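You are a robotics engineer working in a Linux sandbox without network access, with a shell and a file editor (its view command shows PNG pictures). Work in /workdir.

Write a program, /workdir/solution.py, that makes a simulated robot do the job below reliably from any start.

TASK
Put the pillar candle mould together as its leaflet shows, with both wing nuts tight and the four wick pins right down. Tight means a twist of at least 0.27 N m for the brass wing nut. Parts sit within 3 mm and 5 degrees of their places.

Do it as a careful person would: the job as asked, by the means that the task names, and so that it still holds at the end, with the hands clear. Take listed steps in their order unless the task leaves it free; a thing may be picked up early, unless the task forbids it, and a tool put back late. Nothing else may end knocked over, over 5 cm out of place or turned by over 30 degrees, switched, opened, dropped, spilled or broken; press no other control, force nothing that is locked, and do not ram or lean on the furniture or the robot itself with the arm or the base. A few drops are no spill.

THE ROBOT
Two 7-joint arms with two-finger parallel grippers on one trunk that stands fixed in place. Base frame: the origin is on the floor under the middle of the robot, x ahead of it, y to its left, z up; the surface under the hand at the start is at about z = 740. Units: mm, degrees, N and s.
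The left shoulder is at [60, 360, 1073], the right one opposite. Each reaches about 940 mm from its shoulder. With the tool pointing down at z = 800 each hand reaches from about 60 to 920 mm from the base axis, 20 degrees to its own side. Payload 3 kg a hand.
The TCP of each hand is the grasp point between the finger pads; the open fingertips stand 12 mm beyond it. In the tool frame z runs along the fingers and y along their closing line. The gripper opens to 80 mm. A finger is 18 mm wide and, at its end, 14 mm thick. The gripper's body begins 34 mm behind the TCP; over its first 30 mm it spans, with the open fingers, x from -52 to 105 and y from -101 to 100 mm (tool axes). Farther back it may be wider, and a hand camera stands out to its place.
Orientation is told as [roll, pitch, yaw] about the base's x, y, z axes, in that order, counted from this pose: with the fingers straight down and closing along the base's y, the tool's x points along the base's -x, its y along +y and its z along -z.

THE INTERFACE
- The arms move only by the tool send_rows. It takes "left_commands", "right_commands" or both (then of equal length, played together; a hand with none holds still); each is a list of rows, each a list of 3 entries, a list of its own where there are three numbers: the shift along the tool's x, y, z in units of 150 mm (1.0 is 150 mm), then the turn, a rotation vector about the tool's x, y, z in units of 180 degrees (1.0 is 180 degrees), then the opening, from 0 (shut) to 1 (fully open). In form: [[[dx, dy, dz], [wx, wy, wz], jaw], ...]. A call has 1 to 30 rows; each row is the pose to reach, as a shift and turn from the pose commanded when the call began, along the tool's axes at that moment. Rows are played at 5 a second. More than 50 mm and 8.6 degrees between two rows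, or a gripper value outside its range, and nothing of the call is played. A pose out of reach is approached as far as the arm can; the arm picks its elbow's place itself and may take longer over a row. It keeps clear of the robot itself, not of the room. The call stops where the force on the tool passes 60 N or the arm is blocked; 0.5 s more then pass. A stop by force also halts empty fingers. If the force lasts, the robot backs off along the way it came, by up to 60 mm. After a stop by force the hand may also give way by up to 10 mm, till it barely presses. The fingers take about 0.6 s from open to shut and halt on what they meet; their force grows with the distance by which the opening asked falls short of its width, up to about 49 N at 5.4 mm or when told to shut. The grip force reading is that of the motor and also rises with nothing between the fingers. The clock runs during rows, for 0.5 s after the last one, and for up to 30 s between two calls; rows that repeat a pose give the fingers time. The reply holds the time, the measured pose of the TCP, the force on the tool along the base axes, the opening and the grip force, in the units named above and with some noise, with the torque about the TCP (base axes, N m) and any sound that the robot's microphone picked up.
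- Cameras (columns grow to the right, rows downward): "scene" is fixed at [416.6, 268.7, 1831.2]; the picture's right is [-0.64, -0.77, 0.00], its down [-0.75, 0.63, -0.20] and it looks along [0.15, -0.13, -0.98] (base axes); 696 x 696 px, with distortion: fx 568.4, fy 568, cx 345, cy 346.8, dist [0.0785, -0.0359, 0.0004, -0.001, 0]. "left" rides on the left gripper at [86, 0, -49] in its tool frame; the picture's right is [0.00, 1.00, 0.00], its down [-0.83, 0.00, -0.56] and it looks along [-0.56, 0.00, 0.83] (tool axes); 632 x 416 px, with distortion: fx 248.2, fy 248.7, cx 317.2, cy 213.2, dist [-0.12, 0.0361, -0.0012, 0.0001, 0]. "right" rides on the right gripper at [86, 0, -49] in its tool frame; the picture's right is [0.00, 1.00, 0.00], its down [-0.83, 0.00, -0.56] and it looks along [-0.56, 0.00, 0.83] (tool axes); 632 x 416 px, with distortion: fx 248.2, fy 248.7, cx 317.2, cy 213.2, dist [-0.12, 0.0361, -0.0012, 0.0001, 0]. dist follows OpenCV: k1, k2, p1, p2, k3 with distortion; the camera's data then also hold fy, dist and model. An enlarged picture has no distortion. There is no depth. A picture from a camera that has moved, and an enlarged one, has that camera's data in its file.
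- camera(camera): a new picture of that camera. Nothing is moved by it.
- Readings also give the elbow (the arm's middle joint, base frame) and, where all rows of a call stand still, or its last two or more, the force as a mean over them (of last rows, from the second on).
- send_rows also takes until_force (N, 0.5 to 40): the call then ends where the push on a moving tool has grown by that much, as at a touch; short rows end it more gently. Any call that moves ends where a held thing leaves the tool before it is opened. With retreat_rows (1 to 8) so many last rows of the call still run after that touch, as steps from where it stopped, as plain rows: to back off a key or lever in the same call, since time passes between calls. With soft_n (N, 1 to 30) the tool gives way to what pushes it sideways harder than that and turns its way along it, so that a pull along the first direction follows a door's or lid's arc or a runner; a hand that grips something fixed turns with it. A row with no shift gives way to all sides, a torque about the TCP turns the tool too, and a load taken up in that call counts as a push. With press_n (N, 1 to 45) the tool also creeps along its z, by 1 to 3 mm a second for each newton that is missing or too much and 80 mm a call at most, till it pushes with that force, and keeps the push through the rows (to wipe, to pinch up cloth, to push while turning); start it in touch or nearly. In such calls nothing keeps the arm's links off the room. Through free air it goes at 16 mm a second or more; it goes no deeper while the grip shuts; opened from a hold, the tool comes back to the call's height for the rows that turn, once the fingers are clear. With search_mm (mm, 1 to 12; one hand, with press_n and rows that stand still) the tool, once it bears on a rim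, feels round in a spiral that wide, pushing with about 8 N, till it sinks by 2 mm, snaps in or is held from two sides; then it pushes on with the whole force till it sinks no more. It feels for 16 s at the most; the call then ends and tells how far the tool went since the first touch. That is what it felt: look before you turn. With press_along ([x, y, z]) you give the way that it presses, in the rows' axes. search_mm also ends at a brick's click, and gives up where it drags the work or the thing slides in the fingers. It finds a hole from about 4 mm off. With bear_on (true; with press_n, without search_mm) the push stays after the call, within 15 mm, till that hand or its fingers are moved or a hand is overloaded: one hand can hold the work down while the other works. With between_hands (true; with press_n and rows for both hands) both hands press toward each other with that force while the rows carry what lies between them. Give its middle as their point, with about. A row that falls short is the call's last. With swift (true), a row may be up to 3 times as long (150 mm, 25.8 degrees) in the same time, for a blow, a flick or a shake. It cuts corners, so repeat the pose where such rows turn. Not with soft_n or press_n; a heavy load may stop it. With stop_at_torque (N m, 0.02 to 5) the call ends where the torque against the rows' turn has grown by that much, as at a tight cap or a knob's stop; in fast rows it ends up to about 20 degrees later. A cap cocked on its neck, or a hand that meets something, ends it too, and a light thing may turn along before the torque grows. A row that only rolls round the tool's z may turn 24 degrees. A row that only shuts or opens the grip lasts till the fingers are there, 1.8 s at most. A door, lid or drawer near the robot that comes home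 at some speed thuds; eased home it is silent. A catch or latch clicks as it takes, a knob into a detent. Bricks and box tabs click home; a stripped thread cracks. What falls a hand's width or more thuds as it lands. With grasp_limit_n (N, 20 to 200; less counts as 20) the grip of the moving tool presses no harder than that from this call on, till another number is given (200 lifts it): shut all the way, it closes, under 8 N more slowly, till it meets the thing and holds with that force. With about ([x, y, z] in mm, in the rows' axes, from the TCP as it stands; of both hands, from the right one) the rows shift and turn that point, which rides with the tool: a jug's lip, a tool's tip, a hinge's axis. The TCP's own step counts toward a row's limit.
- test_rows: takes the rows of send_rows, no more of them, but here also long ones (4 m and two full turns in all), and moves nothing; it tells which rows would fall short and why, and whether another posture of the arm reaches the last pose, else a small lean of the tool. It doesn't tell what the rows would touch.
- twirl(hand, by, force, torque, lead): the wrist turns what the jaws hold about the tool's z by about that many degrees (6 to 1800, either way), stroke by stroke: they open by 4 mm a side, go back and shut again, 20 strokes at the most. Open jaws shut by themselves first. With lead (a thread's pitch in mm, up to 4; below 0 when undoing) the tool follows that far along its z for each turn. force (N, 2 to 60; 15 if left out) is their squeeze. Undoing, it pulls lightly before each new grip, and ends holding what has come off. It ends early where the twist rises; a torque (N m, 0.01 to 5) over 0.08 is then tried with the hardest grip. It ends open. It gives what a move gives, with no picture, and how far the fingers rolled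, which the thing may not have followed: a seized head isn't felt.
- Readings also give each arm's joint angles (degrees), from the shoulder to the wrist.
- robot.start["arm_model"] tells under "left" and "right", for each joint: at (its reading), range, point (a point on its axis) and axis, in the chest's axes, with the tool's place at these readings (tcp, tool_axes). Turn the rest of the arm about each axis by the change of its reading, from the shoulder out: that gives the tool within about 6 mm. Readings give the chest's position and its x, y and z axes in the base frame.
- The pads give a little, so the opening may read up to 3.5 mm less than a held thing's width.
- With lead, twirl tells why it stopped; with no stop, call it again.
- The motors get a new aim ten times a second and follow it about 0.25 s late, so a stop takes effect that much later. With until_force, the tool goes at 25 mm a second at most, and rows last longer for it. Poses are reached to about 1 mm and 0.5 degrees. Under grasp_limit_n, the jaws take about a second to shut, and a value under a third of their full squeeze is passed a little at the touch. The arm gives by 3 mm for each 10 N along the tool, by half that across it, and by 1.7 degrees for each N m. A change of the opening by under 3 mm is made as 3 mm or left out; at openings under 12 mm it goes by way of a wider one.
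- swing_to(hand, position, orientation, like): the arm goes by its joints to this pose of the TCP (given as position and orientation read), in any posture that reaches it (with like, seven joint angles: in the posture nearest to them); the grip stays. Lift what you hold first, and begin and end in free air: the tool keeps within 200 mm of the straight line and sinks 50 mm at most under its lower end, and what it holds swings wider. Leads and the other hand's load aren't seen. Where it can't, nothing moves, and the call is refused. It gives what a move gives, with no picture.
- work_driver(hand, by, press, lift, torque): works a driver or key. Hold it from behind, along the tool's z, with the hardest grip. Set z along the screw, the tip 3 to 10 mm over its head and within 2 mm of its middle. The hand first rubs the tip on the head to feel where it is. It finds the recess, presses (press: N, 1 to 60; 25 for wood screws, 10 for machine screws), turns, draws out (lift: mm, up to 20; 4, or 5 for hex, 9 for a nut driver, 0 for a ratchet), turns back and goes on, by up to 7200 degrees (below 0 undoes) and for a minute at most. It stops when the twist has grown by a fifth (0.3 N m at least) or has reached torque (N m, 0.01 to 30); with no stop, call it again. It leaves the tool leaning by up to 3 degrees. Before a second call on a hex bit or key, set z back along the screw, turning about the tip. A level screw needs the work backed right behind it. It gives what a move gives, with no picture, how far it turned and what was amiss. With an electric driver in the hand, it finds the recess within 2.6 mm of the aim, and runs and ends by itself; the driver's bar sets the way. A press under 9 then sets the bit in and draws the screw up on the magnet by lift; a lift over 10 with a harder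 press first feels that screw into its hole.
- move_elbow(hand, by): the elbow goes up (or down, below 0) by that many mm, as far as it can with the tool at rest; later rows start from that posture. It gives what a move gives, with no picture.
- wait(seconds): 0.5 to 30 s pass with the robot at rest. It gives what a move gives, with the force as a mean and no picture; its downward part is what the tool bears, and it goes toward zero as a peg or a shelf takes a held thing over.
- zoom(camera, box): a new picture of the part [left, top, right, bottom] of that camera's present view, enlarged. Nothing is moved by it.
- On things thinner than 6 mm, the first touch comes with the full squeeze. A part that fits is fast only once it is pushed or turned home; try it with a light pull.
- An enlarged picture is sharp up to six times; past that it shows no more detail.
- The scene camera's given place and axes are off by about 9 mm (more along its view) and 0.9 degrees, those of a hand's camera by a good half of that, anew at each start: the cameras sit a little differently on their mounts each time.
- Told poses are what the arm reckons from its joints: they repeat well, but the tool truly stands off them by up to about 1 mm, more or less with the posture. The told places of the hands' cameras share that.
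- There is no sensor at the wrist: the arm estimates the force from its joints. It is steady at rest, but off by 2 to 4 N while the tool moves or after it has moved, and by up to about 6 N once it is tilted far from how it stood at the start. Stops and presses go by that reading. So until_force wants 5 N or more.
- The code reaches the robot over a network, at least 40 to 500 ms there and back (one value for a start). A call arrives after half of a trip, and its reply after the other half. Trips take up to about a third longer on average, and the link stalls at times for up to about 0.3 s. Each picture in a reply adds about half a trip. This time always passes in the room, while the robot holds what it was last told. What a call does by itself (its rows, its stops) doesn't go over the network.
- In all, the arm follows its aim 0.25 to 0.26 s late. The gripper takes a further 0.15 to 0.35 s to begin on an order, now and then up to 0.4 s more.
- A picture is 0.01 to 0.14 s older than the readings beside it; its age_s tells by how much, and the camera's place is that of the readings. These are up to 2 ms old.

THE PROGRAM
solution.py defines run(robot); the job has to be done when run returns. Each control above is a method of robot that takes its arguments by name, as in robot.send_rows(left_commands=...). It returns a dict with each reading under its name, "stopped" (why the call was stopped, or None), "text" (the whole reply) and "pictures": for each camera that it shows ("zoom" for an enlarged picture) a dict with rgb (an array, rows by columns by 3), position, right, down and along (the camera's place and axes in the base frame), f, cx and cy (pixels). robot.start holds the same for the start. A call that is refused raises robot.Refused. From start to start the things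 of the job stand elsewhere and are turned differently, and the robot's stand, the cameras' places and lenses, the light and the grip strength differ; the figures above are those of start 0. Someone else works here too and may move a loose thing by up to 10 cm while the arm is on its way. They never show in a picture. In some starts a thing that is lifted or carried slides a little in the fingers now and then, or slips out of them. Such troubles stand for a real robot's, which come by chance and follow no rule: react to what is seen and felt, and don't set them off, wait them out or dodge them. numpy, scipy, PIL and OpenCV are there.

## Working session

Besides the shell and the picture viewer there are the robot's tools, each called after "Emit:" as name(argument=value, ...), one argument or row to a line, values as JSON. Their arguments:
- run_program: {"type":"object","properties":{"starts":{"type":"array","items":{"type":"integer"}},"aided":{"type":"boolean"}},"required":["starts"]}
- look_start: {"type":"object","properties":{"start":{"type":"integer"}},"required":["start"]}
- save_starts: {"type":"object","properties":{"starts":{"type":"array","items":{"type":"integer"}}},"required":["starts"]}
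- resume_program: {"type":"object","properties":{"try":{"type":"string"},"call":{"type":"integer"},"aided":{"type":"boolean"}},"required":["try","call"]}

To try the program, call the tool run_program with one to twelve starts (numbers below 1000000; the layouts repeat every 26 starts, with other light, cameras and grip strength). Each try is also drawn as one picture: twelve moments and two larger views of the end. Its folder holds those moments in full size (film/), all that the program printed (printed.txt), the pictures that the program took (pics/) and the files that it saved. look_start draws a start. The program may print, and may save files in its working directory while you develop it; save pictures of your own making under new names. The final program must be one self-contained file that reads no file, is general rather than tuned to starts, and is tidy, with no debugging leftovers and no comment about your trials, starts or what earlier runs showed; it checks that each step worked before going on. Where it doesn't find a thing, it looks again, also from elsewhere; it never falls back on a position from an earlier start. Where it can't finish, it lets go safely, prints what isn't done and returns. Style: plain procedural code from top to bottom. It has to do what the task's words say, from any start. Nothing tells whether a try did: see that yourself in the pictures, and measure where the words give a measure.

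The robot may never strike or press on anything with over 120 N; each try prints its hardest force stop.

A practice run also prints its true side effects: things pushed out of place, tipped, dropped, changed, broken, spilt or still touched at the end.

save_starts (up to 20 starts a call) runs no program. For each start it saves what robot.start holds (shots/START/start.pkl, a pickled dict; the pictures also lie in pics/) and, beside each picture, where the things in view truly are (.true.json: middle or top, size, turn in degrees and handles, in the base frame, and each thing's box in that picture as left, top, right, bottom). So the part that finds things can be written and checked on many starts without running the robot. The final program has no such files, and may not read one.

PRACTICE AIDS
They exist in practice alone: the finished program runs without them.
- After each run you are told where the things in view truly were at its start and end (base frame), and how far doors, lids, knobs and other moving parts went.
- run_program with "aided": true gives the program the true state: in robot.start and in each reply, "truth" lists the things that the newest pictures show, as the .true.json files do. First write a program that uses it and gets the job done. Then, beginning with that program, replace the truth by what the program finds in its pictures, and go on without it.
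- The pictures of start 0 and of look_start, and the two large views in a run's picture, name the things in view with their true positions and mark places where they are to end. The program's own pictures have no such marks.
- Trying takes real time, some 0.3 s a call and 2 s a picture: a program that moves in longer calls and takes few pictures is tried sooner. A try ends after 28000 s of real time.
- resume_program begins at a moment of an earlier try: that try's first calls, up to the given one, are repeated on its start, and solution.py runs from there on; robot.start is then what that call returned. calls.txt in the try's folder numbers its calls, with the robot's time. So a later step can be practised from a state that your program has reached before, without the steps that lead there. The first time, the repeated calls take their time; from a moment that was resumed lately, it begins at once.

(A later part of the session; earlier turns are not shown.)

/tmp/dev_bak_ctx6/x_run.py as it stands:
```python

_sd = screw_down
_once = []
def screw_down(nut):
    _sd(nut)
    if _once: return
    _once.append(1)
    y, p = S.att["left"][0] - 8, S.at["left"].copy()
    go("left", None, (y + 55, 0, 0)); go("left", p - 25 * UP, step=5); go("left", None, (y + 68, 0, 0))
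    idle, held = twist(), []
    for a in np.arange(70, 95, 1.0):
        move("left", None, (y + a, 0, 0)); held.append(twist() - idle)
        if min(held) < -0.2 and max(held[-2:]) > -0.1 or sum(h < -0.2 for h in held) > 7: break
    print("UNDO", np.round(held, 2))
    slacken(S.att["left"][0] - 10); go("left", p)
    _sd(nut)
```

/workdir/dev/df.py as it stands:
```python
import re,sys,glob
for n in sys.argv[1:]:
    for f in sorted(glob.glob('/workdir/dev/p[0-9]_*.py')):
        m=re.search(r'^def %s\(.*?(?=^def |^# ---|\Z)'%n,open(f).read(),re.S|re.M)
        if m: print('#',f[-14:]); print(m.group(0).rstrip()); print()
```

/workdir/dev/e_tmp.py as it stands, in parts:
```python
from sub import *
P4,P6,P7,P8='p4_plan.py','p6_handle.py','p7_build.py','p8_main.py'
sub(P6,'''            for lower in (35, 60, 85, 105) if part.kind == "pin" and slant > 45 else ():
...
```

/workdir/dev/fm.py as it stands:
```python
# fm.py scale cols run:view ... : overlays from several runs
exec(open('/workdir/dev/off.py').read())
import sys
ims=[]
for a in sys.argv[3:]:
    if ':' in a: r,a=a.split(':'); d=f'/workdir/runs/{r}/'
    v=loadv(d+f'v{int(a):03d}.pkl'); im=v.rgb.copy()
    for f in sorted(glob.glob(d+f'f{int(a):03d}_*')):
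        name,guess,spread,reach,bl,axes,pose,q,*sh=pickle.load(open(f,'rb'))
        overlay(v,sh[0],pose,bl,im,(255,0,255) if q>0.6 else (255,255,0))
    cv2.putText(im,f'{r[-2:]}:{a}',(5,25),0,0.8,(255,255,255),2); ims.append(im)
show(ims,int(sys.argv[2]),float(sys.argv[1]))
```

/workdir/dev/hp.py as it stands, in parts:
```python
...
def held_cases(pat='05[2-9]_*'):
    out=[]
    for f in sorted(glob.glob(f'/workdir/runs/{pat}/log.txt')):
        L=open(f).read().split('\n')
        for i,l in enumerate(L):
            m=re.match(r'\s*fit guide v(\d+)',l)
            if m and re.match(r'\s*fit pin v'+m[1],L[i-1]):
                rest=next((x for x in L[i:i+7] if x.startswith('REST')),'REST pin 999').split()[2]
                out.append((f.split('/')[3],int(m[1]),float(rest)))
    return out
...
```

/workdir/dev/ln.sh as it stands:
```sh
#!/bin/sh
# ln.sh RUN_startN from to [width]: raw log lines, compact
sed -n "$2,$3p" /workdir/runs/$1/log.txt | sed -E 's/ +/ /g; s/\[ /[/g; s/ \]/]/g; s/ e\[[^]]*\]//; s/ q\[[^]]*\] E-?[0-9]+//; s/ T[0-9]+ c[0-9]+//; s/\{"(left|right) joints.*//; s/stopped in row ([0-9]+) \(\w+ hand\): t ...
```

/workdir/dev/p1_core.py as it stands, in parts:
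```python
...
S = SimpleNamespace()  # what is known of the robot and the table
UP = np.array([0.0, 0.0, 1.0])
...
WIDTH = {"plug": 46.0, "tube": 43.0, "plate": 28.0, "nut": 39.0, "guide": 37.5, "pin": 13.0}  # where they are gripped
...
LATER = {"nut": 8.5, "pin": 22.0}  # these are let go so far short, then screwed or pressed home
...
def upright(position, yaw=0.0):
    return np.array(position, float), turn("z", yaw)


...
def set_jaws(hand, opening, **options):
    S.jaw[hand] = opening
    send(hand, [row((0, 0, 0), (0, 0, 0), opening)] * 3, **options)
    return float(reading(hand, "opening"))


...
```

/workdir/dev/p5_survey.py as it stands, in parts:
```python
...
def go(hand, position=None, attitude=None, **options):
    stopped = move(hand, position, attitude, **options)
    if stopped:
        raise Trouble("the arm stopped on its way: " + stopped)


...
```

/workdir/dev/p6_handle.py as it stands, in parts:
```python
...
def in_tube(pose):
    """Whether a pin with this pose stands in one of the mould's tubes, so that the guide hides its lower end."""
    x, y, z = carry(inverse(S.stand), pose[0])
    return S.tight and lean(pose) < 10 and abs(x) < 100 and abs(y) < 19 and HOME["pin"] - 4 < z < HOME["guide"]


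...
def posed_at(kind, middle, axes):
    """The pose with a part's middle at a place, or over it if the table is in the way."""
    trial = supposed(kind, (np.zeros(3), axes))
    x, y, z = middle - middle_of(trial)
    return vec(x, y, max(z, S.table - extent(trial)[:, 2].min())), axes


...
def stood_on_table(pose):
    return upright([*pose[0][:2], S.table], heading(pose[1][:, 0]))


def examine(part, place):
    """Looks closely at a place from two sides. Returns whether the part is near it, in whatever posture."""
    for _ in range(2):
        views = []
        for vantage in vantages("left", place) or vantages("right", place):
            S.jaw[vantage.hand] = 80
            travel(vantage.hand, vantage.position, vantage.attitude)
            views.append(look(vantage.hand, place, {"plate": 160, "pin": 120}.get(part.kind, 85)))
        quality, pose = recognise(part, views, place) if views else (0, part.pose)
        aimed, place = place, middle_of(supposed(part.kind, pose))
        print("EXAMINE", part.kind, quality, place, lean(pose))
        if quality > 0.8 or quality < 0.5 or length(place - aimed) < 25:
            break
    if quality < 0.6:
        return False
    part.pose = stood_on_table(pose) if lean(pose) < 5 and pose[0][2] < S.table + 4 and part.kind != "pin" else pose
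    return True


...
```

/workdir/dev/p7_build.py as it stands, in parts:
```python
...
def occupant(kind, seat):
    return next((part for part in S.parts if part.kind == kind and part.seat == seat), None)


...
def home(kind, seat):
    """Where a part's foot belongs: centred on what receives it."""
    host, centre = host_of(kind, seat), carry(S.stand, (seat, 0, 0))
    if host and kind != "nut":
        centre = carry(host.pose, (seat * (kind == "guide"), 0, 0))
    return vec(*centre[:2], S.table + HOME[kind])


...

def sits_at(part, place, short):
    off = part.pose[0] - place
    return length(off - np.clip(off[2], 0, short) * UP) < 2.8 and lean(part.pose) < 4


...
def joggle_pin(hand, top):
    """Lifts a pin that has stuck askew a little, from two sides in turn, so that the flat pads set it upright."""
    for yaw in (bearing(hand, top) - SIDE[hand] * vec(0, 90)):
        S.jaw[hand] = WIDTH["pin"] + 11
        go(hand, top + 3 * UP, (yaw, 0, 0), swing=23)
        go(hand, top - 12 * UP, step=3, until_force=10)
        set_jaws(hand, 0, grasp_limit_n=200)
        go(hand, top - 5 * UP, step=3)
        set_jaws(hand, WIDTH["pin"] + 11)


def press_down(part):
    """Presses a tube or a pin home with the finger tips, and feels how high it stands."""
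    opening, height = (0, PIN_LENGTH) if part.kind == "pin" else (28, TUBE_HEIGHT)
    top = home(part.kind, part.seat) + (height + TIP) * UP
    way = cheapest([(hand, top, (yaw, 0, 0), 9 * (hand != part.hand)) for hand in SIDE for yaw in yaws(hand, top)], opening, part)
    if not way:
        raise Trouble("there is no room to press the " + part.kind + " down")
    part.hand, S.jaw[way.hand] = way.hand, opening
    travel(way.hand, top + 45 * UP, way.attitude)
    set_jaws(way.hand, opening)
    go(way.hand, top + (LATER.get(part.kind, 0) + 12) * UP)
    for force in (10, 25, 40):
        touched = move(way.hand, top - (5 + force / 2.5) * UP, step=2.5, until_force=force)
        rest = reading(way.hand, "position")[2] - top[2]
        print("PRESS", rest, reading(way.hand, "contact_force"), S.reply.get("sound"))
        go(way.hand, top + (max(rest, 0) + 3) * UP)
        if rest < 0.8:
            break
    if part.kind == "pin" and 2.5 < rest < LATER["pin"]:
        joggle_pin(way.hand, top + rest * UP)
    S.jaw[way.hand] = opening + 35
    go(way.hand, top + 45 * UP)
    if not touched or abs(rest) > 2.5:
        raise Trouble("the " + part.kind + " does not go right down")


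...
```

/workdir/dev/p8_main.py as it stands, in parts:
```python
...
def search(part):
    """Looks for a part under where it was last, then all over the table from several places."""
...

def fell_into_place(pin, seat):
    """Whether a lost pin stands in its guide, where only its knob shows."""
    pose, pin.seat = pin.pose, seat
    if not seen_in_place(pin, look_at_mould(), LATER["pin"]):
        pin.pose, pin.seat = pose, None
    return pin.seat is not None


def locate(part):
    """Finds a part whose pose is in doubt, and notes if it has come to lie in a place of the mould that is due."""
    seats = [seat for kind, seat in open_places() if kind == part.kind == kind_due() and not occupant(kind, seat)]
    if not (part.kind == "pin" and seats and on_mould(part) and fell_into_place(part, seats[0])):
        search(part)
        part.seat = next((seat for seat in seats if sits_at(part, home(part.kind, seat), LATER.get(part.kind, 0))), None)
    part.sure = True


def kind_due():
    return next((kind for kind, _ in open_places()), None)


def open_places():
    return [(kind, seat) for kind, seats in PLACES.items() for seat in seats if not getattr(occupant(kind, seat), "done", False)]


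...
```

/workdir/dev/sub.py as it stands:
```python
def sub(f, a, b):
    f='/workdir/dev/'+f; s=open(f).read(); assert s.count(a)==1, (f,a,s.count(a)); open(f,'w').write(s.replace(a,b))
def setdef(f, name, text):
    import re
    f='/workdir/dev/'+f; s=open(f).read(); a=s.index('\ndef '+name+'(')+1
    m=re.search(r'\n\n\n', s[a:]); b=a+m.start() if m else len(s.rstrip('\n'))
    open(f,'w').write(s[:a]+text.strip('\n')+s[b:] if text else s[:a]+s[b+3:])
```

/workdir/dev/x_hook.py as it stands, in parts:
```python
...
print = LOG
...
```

```bash
cd /workdir/dev; python3 - <<'E'
from sub import *
import re
s=open('p8_main.py').read(); a=s.index('def fell_into_place'); b=s.index('def kind_due')
s=s[:a]+'''def locate(part):
    """Finds a part whose pose is in doubt, and notes if it has come to lie in a place of the mould that is due."""
    search(part)
    for kind, seat in open_places():
        if kind == part.kind == kind_due() and not occupant(kind, seat):
            if sits_at(part, home(kind, seat), LATER.get(kind, 0), 5.5 if kind == "pin" else 2.8):
                part.seat = seat
    part.sure = True


'''+s[b:]
open('p8_main.py','w').write(s)
sub('p7_build.py','def sits_at(part, place, short):','def sits_at(part, place, short, slack=2.8):')
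sub('p7_build.py','* UP) < 2.8 and lean','* UP) < slack and lean')
sub('p6_handle.py','''    part.pose = stood_on_table(pose) if lean''','''    if part.kind == "pin" and in_tube(pose):  # the knob alone does not tell its lean
        pose = posed_at("pin", place, np.eye(3))
    part.pose = stood_on_table(pose) if lean''')
sub('p7_build.py','''        set_jaws(hand, WIDTH["pin"] + 11)

''','''        set_jaws(hand, WIDTH["pin"] + 11)
    go(hand, top + 10 * UP)
    set_jaws(hand, 0)

''')
sub('p7_build.py','''            break
    if part.kind == "pin" and 2.5 < rest < LATER["pin"]:
        joggle_pin(way.hand, top + rest * UP)
    S.jaw''','''            break
        if part.kind == "pin" and force == 25 and rest > 2.5:
            joggle_pin(way.hand, top + rest * UP)
    part.pose = upright(home(part.kind, part.seat) + max(rest, 0) * UP)
    S.jaw''')
E
python3 df.py joggle_pin | tail -8; for r in 54 55; do n=$(grep -n "guide does not go" /workdir/runs/055_start$r/log.txt | head -1 | cut -d: -f1); ./ln.sh 055_start$r $((n-76)) $((n+3)) 110 | grep "REST\|fit guide\|200\|insert" | sed 's/ n[0-9]* d/ /; s/fit guide//; s/REST guide/R/' | head -12 | tr '\n' ';'; echo; done
```

```text
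        go(hand, top + 3 * UP, (yaw, 0, 0), swing=23)
        go(hand, top - 12 * UP, step=3, until_force=10)
        set_jaws(hand, 0, grasp_limit_n=200)
        go(hand, top - 5 * UP, step=3)
        set_jaws(hand, WIDTH["pin"] + 11)
    go(hand, top + 10 * UP)
    set_jaws(hand, 0)

R 6.36 [-1. -0.1 1.7];  v120 q0.61 [-0.44 0.2 -0.06] r[-0.14 -0.15 0.14];  v120 q0.64 [-0.44 -1.14 -0.24] r[0.62 -0.99 -0.63];R 6.76 [-1.8 -0.9 1.2];  v121 q0.63 [-1.24 0.31 0.34] r[0.05 0.73 -0.05];  v121 q0.71 [-1.53 1.67 0.49] r[-0.98 0.75 0.81];R 6.37 [-2. 0.7 0.9];  v122 q0.67 [0.3 -0.07 -0.49] r[-0.1 -0.16 0.12];R 5.94 [-2.2 0.3 1.5];  v123 q0.62 [-1.1 0.24 -0.22] r[-0.07 -0.65 0.07];  v123 q0.61 [-1.02 0.75 -0.32] r[-0.6 -0.7 0.64];R 6.47 [-2.5 1.1 1.5];
  v135 q0.60 [2.82 0.18 -2.36] r[-0.19 4.05 0.17];  v135 q0.65 [5.97 0.97 -4.33] r[-0.65 4.54 0.56];R 6.26 [1.1 3.8 0.5];  v136 q0.68 [-1.19 0. 0.25] r[-0.09 -0.27 0.1];R 5.62 [1.9 2.2 0.5];  v137 q0.64 [-0.64 0.23 -0.08] r[-0.12 -0.08 0.12];  v137 q0.61 [0.16 0.75 -0.59] r[-0.42 -0.1 0.37];R 6.32 [0.3 2. 0.7];  v138 q0.66 [-0.34 0.27 -0.14] r[0.03 -0.27 -0.03];R 5.85 [2. 1.7 2.];  v139 q0.66 [0.15 0.32 -0.61] r[-0.05 -0.07 0.04];R 6.24 [1.6 2.4 0.];
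```

```bash
cd /workdir/dev; cat > fs.py <<'E'
# stats of held fits per kind: first fit quality, and attempts
import glob,re,sys,numpy as np,collections
D=collections.defaultdict(list)
for f in sorted(glob.glob('/workdir/runs/%s/log.txt'%(sys.argv[1] if sys.argv[1:] else '05[3-5]_*'))):
    T=open(f).read()
    for m in re.finditer(r'^insert (\w+)@(.*?)(?=^(?:insert|===|Setback|press_down|screw_down|STATE))',T,re.S|re.M):
        k=m[1]; fs=re.findall(r'fit %s v(\d+) q([\d.]+)'%k,m[2].split('ARM')[0]); n=len(re.findall(r'^REST %s'%k,m[2],re.M))
        if fs and n: D[k].append((float(fs[0][1]),len(fs),n,f[15:17]+'/'+f.split('/')[3][9:]+':'+fs[0][0]))
for k,v in D.items():
    print(k,len(v),'q',np.percentile([x[0] for x in v],[2,10,50]).round(2),'wide',sum(x[1]>1 for x in v),'retries',[f'{x[3]} q{x[0]} x{x[2]}' for x in v if x[2]>1])
E
python3 fs.py
```

```text
plug 121 q [0.83 0.87 0.92] wide 0 retries ['54/36:48 q0.68 x10']
tube 117 q [0.62 0.66 0.78] wide 10 retries ['53/30:53 q0.87 x2', '53/30:60 q0.78 x2', '53/40:61 q0.76 x4', '54/27:118 q0.91 x2', '54/64:57 q0.68 x10', '54/67:109 q0.65 x2', '55/64:88 q0.91 x2', '55/90:77 q0.72 x6', '55/90:107 q0.65 x2']
plate 29 q [0.8  0.83 0.88] wide 0 retries ['55/90:122 q0.86 x2']
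nut 57 q [0.6  0.76 0.92] wide 5 retries ['54/32:116 q0.6 x2', '54/63:276 q0.62 x3', '55/82:77 q0.62 x2']
guide 112 q [0.73 0.8  0.88] wide 2 retries ['54/39:164 q0.83 x4', '54/63:325 q0.91 x2', '55/54:119 q0.59 x10', '55/55:135 q0.6 x10', '55/58:112 q0.92 x2', '55/90:165 q0.77 x4', '55/90:174 q0.78 x2']
pin 115 q [0.72 0.79 0.87] wide 1 retries ['54/36:289 q0.83 x4', '54/36:316 q0.79 x10', '54/36:338 q0.87 x10', '54/36:375 q0.83 x10']
```

```bash
cd /workdir/dev; for a in 54:119 55:135 90:165; do r=${a%:*}; v=${a#*:}; n=$(grep -n "fit guide v$v" /workdir/runs/055_start$r/log.txt | head -1 | cut -d: -f1); ./ln.sh 055_start$r $((n-12)) $((n+1)) 100 | grep "fit\|200\|grasp" ; done; python3 fm.py 0.55 3 055_start54:119 055_start55:135 055_start90:165 055_start54:126 055_start55:142 055_start90:168
```

```text
 fit guide v118 q0.91 n156 d[-1.06 -0.07 -0.12] r[-0.01 -0.01 1.45]
 l 3r p[565.1 63.6 749.9] a[14.2 -20.3 -0.1] F[1.3 0.2 0.6] Tz-0.02 o37.0 g36.5 t1265.6 {'grasp_limi
 fit guide v119 q0.59 n94 d[3.25 0.15 -2.05] r[-0.13 3.74 0.12]
 fit guide v119 q0.66 n91 d[6.32 0.77 -3.94] r[-1.03 3.87 0.97]
 fit guide v134 q0.90 n152 d[-0.17 -0.47 -0.14] r[-0.01 0. 1.5]
 l 3r p[754.6 -84. 750.8] a[12.5 -20. 0.] F[0.6 1.4 -1.9] Tz0.01 o36.8 g42.7 t1168.5 {'grasp_limit_n
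 fit guide v135 q0.60 n91 d[2.82 0.18 -2.36] r[-0.19 4.05 0.17]
 fit guide v135 q0.65 n91 d[5.97 0.97 -4.33] r[-0.65 4.54 0.56]
 fit guide v164 q0.95 n163 d[-1.02 0.4 -0.07] r[0. 0. 0.47]
 l 3r p[487.2 191.3 764.3] a[13.5 -0. 0.1] F[0.1 -2.4 -1.2] Tz0.03 o35.5 g41.6 t1580.1 {'grasp_limit
 fit guide v165 q0.77 n104 d[0.56 -0.35 -0.55] r[-0.21 0.51 -0.03]
 fit plate v165 q0.98 n85 d[-0.38 -0.06 0.] r[0. -0. 0.]
```

View /workdir/dev/m.png

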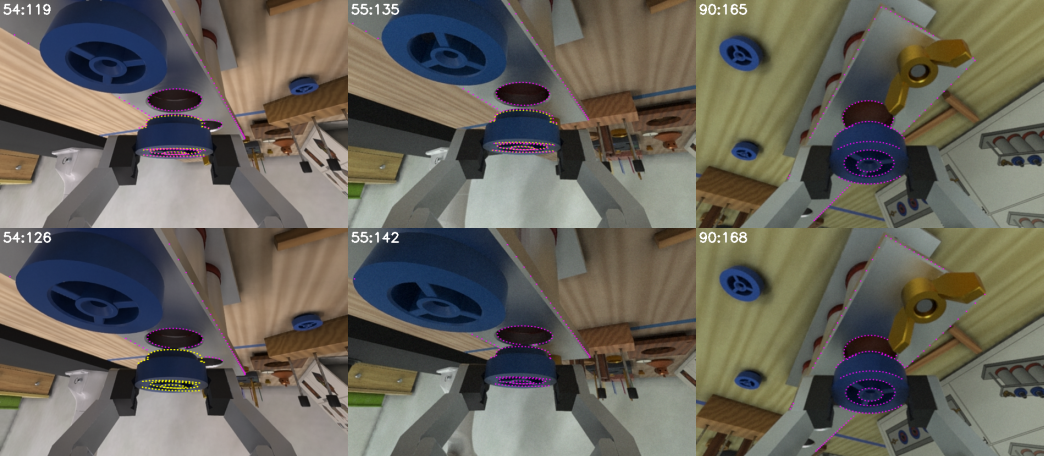

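```bash
cd /workdir/dev; ls; wc -l p?_*.py; cat x_run.py; cat final.sh; cat mk.sh; ls ..
```

```text
a.png
b.png
bak10
bak11
bak12
bak7
bak8
bak9
base.py
cal0.npy
cal0.py
de.py
df.py
di.py
e1.py
e2.py
e_tmp.py
final.sh
fit.py
fk.py
fm.py
fs.py
fv.py
g1.py
g2.py
g3.py
g4.py
g5.py
g6.py
g7.py
g8.py
g9.py
guide.png
h0.png
h1.png
h2.png
hand.py
hard.pkl
hp.py
lg.sh
ll.sh
ln.sh
lr.sh
m.png
m1.png
mc.py
mc1.txt
mc2.txt
meas.py
mix.py
mix1.txt
mix2.txt
mk.sh
mont.py
o1.txt
o2.txt
off.py
old_p6.py
p1_core.py
p2_vision.py
p3_find.py
p4_plan.py
p5_survey.py
p6_handle.py
p7_build.py
p8_main.py
plan.py
plate.png
plug.png
q.py
rt.py
rv.py
slips.py
sm.sh
smoke.py
st.py
st1.pkl
st10.pkl
st11.pkl
st12.pkl
st13.pkl
st14.pkl
st15.pkl
st2.pkl
st26.pkl
st3.pkl
st4.pkl
st5.pkl
st6.pkl
st7.pkl
st8.pkl
st9.pkl
sub.py
t.py
t1.py
t10.py
t11.py
t12.py
t13.py
t14.py
t15.py
t16.py
t17.py
t18.py
t2.py
t3.py
t30.py
t31.py
t4.py
t40.py
t41.py
t42.py
t43.py
t44.py
t5.py
t6.py
t7.py
t8.py
t9.py
tube.png
tw.py
x_dr.py
x_drop.py
x_hook.py
x_p.py
x_run.py
x_run_plugs.py
x_survey.py
x_t.py
   292 p1_core.py
   251 p2_vision.py
    67 p3_find.py
   229 p4_plan.py
   134 p5_survey.py
   552 p6_handle.py
   385 p7_build.py
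   187 p8_main.py
  2097 total


_tn = tighten_nuts
def tighten_nuts():
    save_state('snug')
    if _drops: S.tight = True
    else: _tn()
for _f in 'unwind audit_loose_parts'.split(): wrap_log(_f)
LIMIT[:] = 4800, 9
_drops, _due = {}, {}
_pk = pick
def pick(part, grip):
    _due.clear(); r = _pk(part, grip)
    if r and _drops.get(part.kind, 0) > 0 and lean(part.pose) < 10 and _rng.uniform() < 0.6:
        _drops[part.kind] -= 1; _due.update(part=part, t=S.reply['clock'] + _rng.uniform(0.8, 4.5))
    return r
_send2 = send
def send(hand, rows, **o):
    if _due and _due['part'].held is not None and _due['part'].hand == hand:
        k = max(int((_due['t'] - S.reply['clock']) * 5), 0)
        if k < len(rows):
            LOG('DROP', _due['part'].kind, k, len(rows)); rows = rows[:k] + [[*r[:2], (WIDTH[_due['part'].kind] + 10) / 80] for r in rows[k:] + rows[-1:] * 2]; _due.clear()
    return _send2(hand, rows, **o)
def aftercheck():
    for hand in SIDE:
        nut = occupant('nut', -RODS[-1] * SIDE[hand]); place = home('nut', nut.seat); was = heading(nut.pose[1][:, 0])
        nut.hand, S.jaw[hand] = hand, NUT_OPENING; end = bearing(hand, place) - (150 if hand == "left" else 75)
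        travel(hand, place + 60 * UP, (end, 0, 0))
        LOG('AFTER seen', seen_in_place(nut, None, 8.5), nut.pose[0] - place, was, heading(nut.pose[1][:, 0]))
        touch = end + 40 + (heading(nut.pose[1][:, 0]) - WING_PLAY - end - 40) % 180
        go(hand, None, (touch + 20, 0, 0), swing=23); go(hand, place + 24 * UP, step=5, until_force=10); go(hand, None, (touch + 7, 0, 0))
        out, t0 = [], reading(hand, 'torque')[2]
        for i in range(14):
            move(hand, None, (S.att[hand][0] - 1.5, 0, 0), rest=0); t = reading(hand, 'torque')[2] - t0
            out.append(f"{tool_attitude(hand)[0] - touch:.0f}:{t:.2f}")
            if t > 0.35: break
        move(hand, None, (touch + 10, 0, 0)); move(hand, None, (touch + 10, 0, 0)); go(hand, place + 60 * UP); go(hand, None, (end, 0, 0))
        LOG('AFTER', ' '.join(out), seen_in_place(nut, None, 8.5), heading(nut.pose[1][:, 0])); park(hand)
_sv = survey
def survey():
    _sv()
    if S.stand[0][1] > 290: _drops.clear()
_ae = arm_error
def arm_error(part, seat, view):
    if part.kind == 'pin' and _drops.pop('pindown', 0): raise Trouble('forced pin set-down')
    return _ae(part, seat, view)
_full = run
def run(robot):
    global _rng
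    _rng = np.random.default_rng(int(abs(sum(robot.start['left_position'])) * 10) + SEED)
    if DROPS: _drops.update(plug=1, tube=2, nut=1, guide=1, pin=1, pindown=1, plate=int(_rng.uniform() < 0.3)); LIMIT[1] = 22
    _full(robot)
    if AFTER and not _drops and S.tight:
        try: aftercheck()
        except (SystemError, Trouble) as e: LOG("AFTER stopped:", e)
_pd = press_down
def press_down(part):
    _pd(part)
    if JOGGLE and part.kind == 'pin' and part.seat == 81.0 and JOGGLE.pop():
        top = home('pin', part.seat) + (PIN_LENGTH + TIP) * UP
        go(part.hand, top + 3 * UP); LOG('JOGGLE'); joggle_pin(part.hand, top); go(part.hand, top + 45 * UP); _pd(part)
_tu = true_up_camera
def true_up_camera(hand):
    b = S.mount_error[hand].copy(); _tu(hand); LOG('TRUEUP', (S.mount_error[hand] - b)[:3])
JOGGLE = [True]
SEED, AFTER = 200, False
DROPS = False
#!/bin/sh
cd /workdir/dev; cat p[0-9]_*.py | grep -v -E '^\s*print\("[A-Z]{2,}' > ../solution.py; python3 -m pyflakes ../solution.py 2>/dev/null | head; python3 -c "import ast;ast.parse(open('/workdir/solution.py').read())"; wc ../solution.py
#!/bin/sh
cd /workdir/dev; cat p[0-9]_*.py "$@" > ../solution.py; python3 -m pyflakes ../solution.py 2>/dev/null | head; python3 -c "import ast;ast.parse(open('/workdir/solution.py').read())"
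dev
pics
runs
shots
solution.py
start0
```

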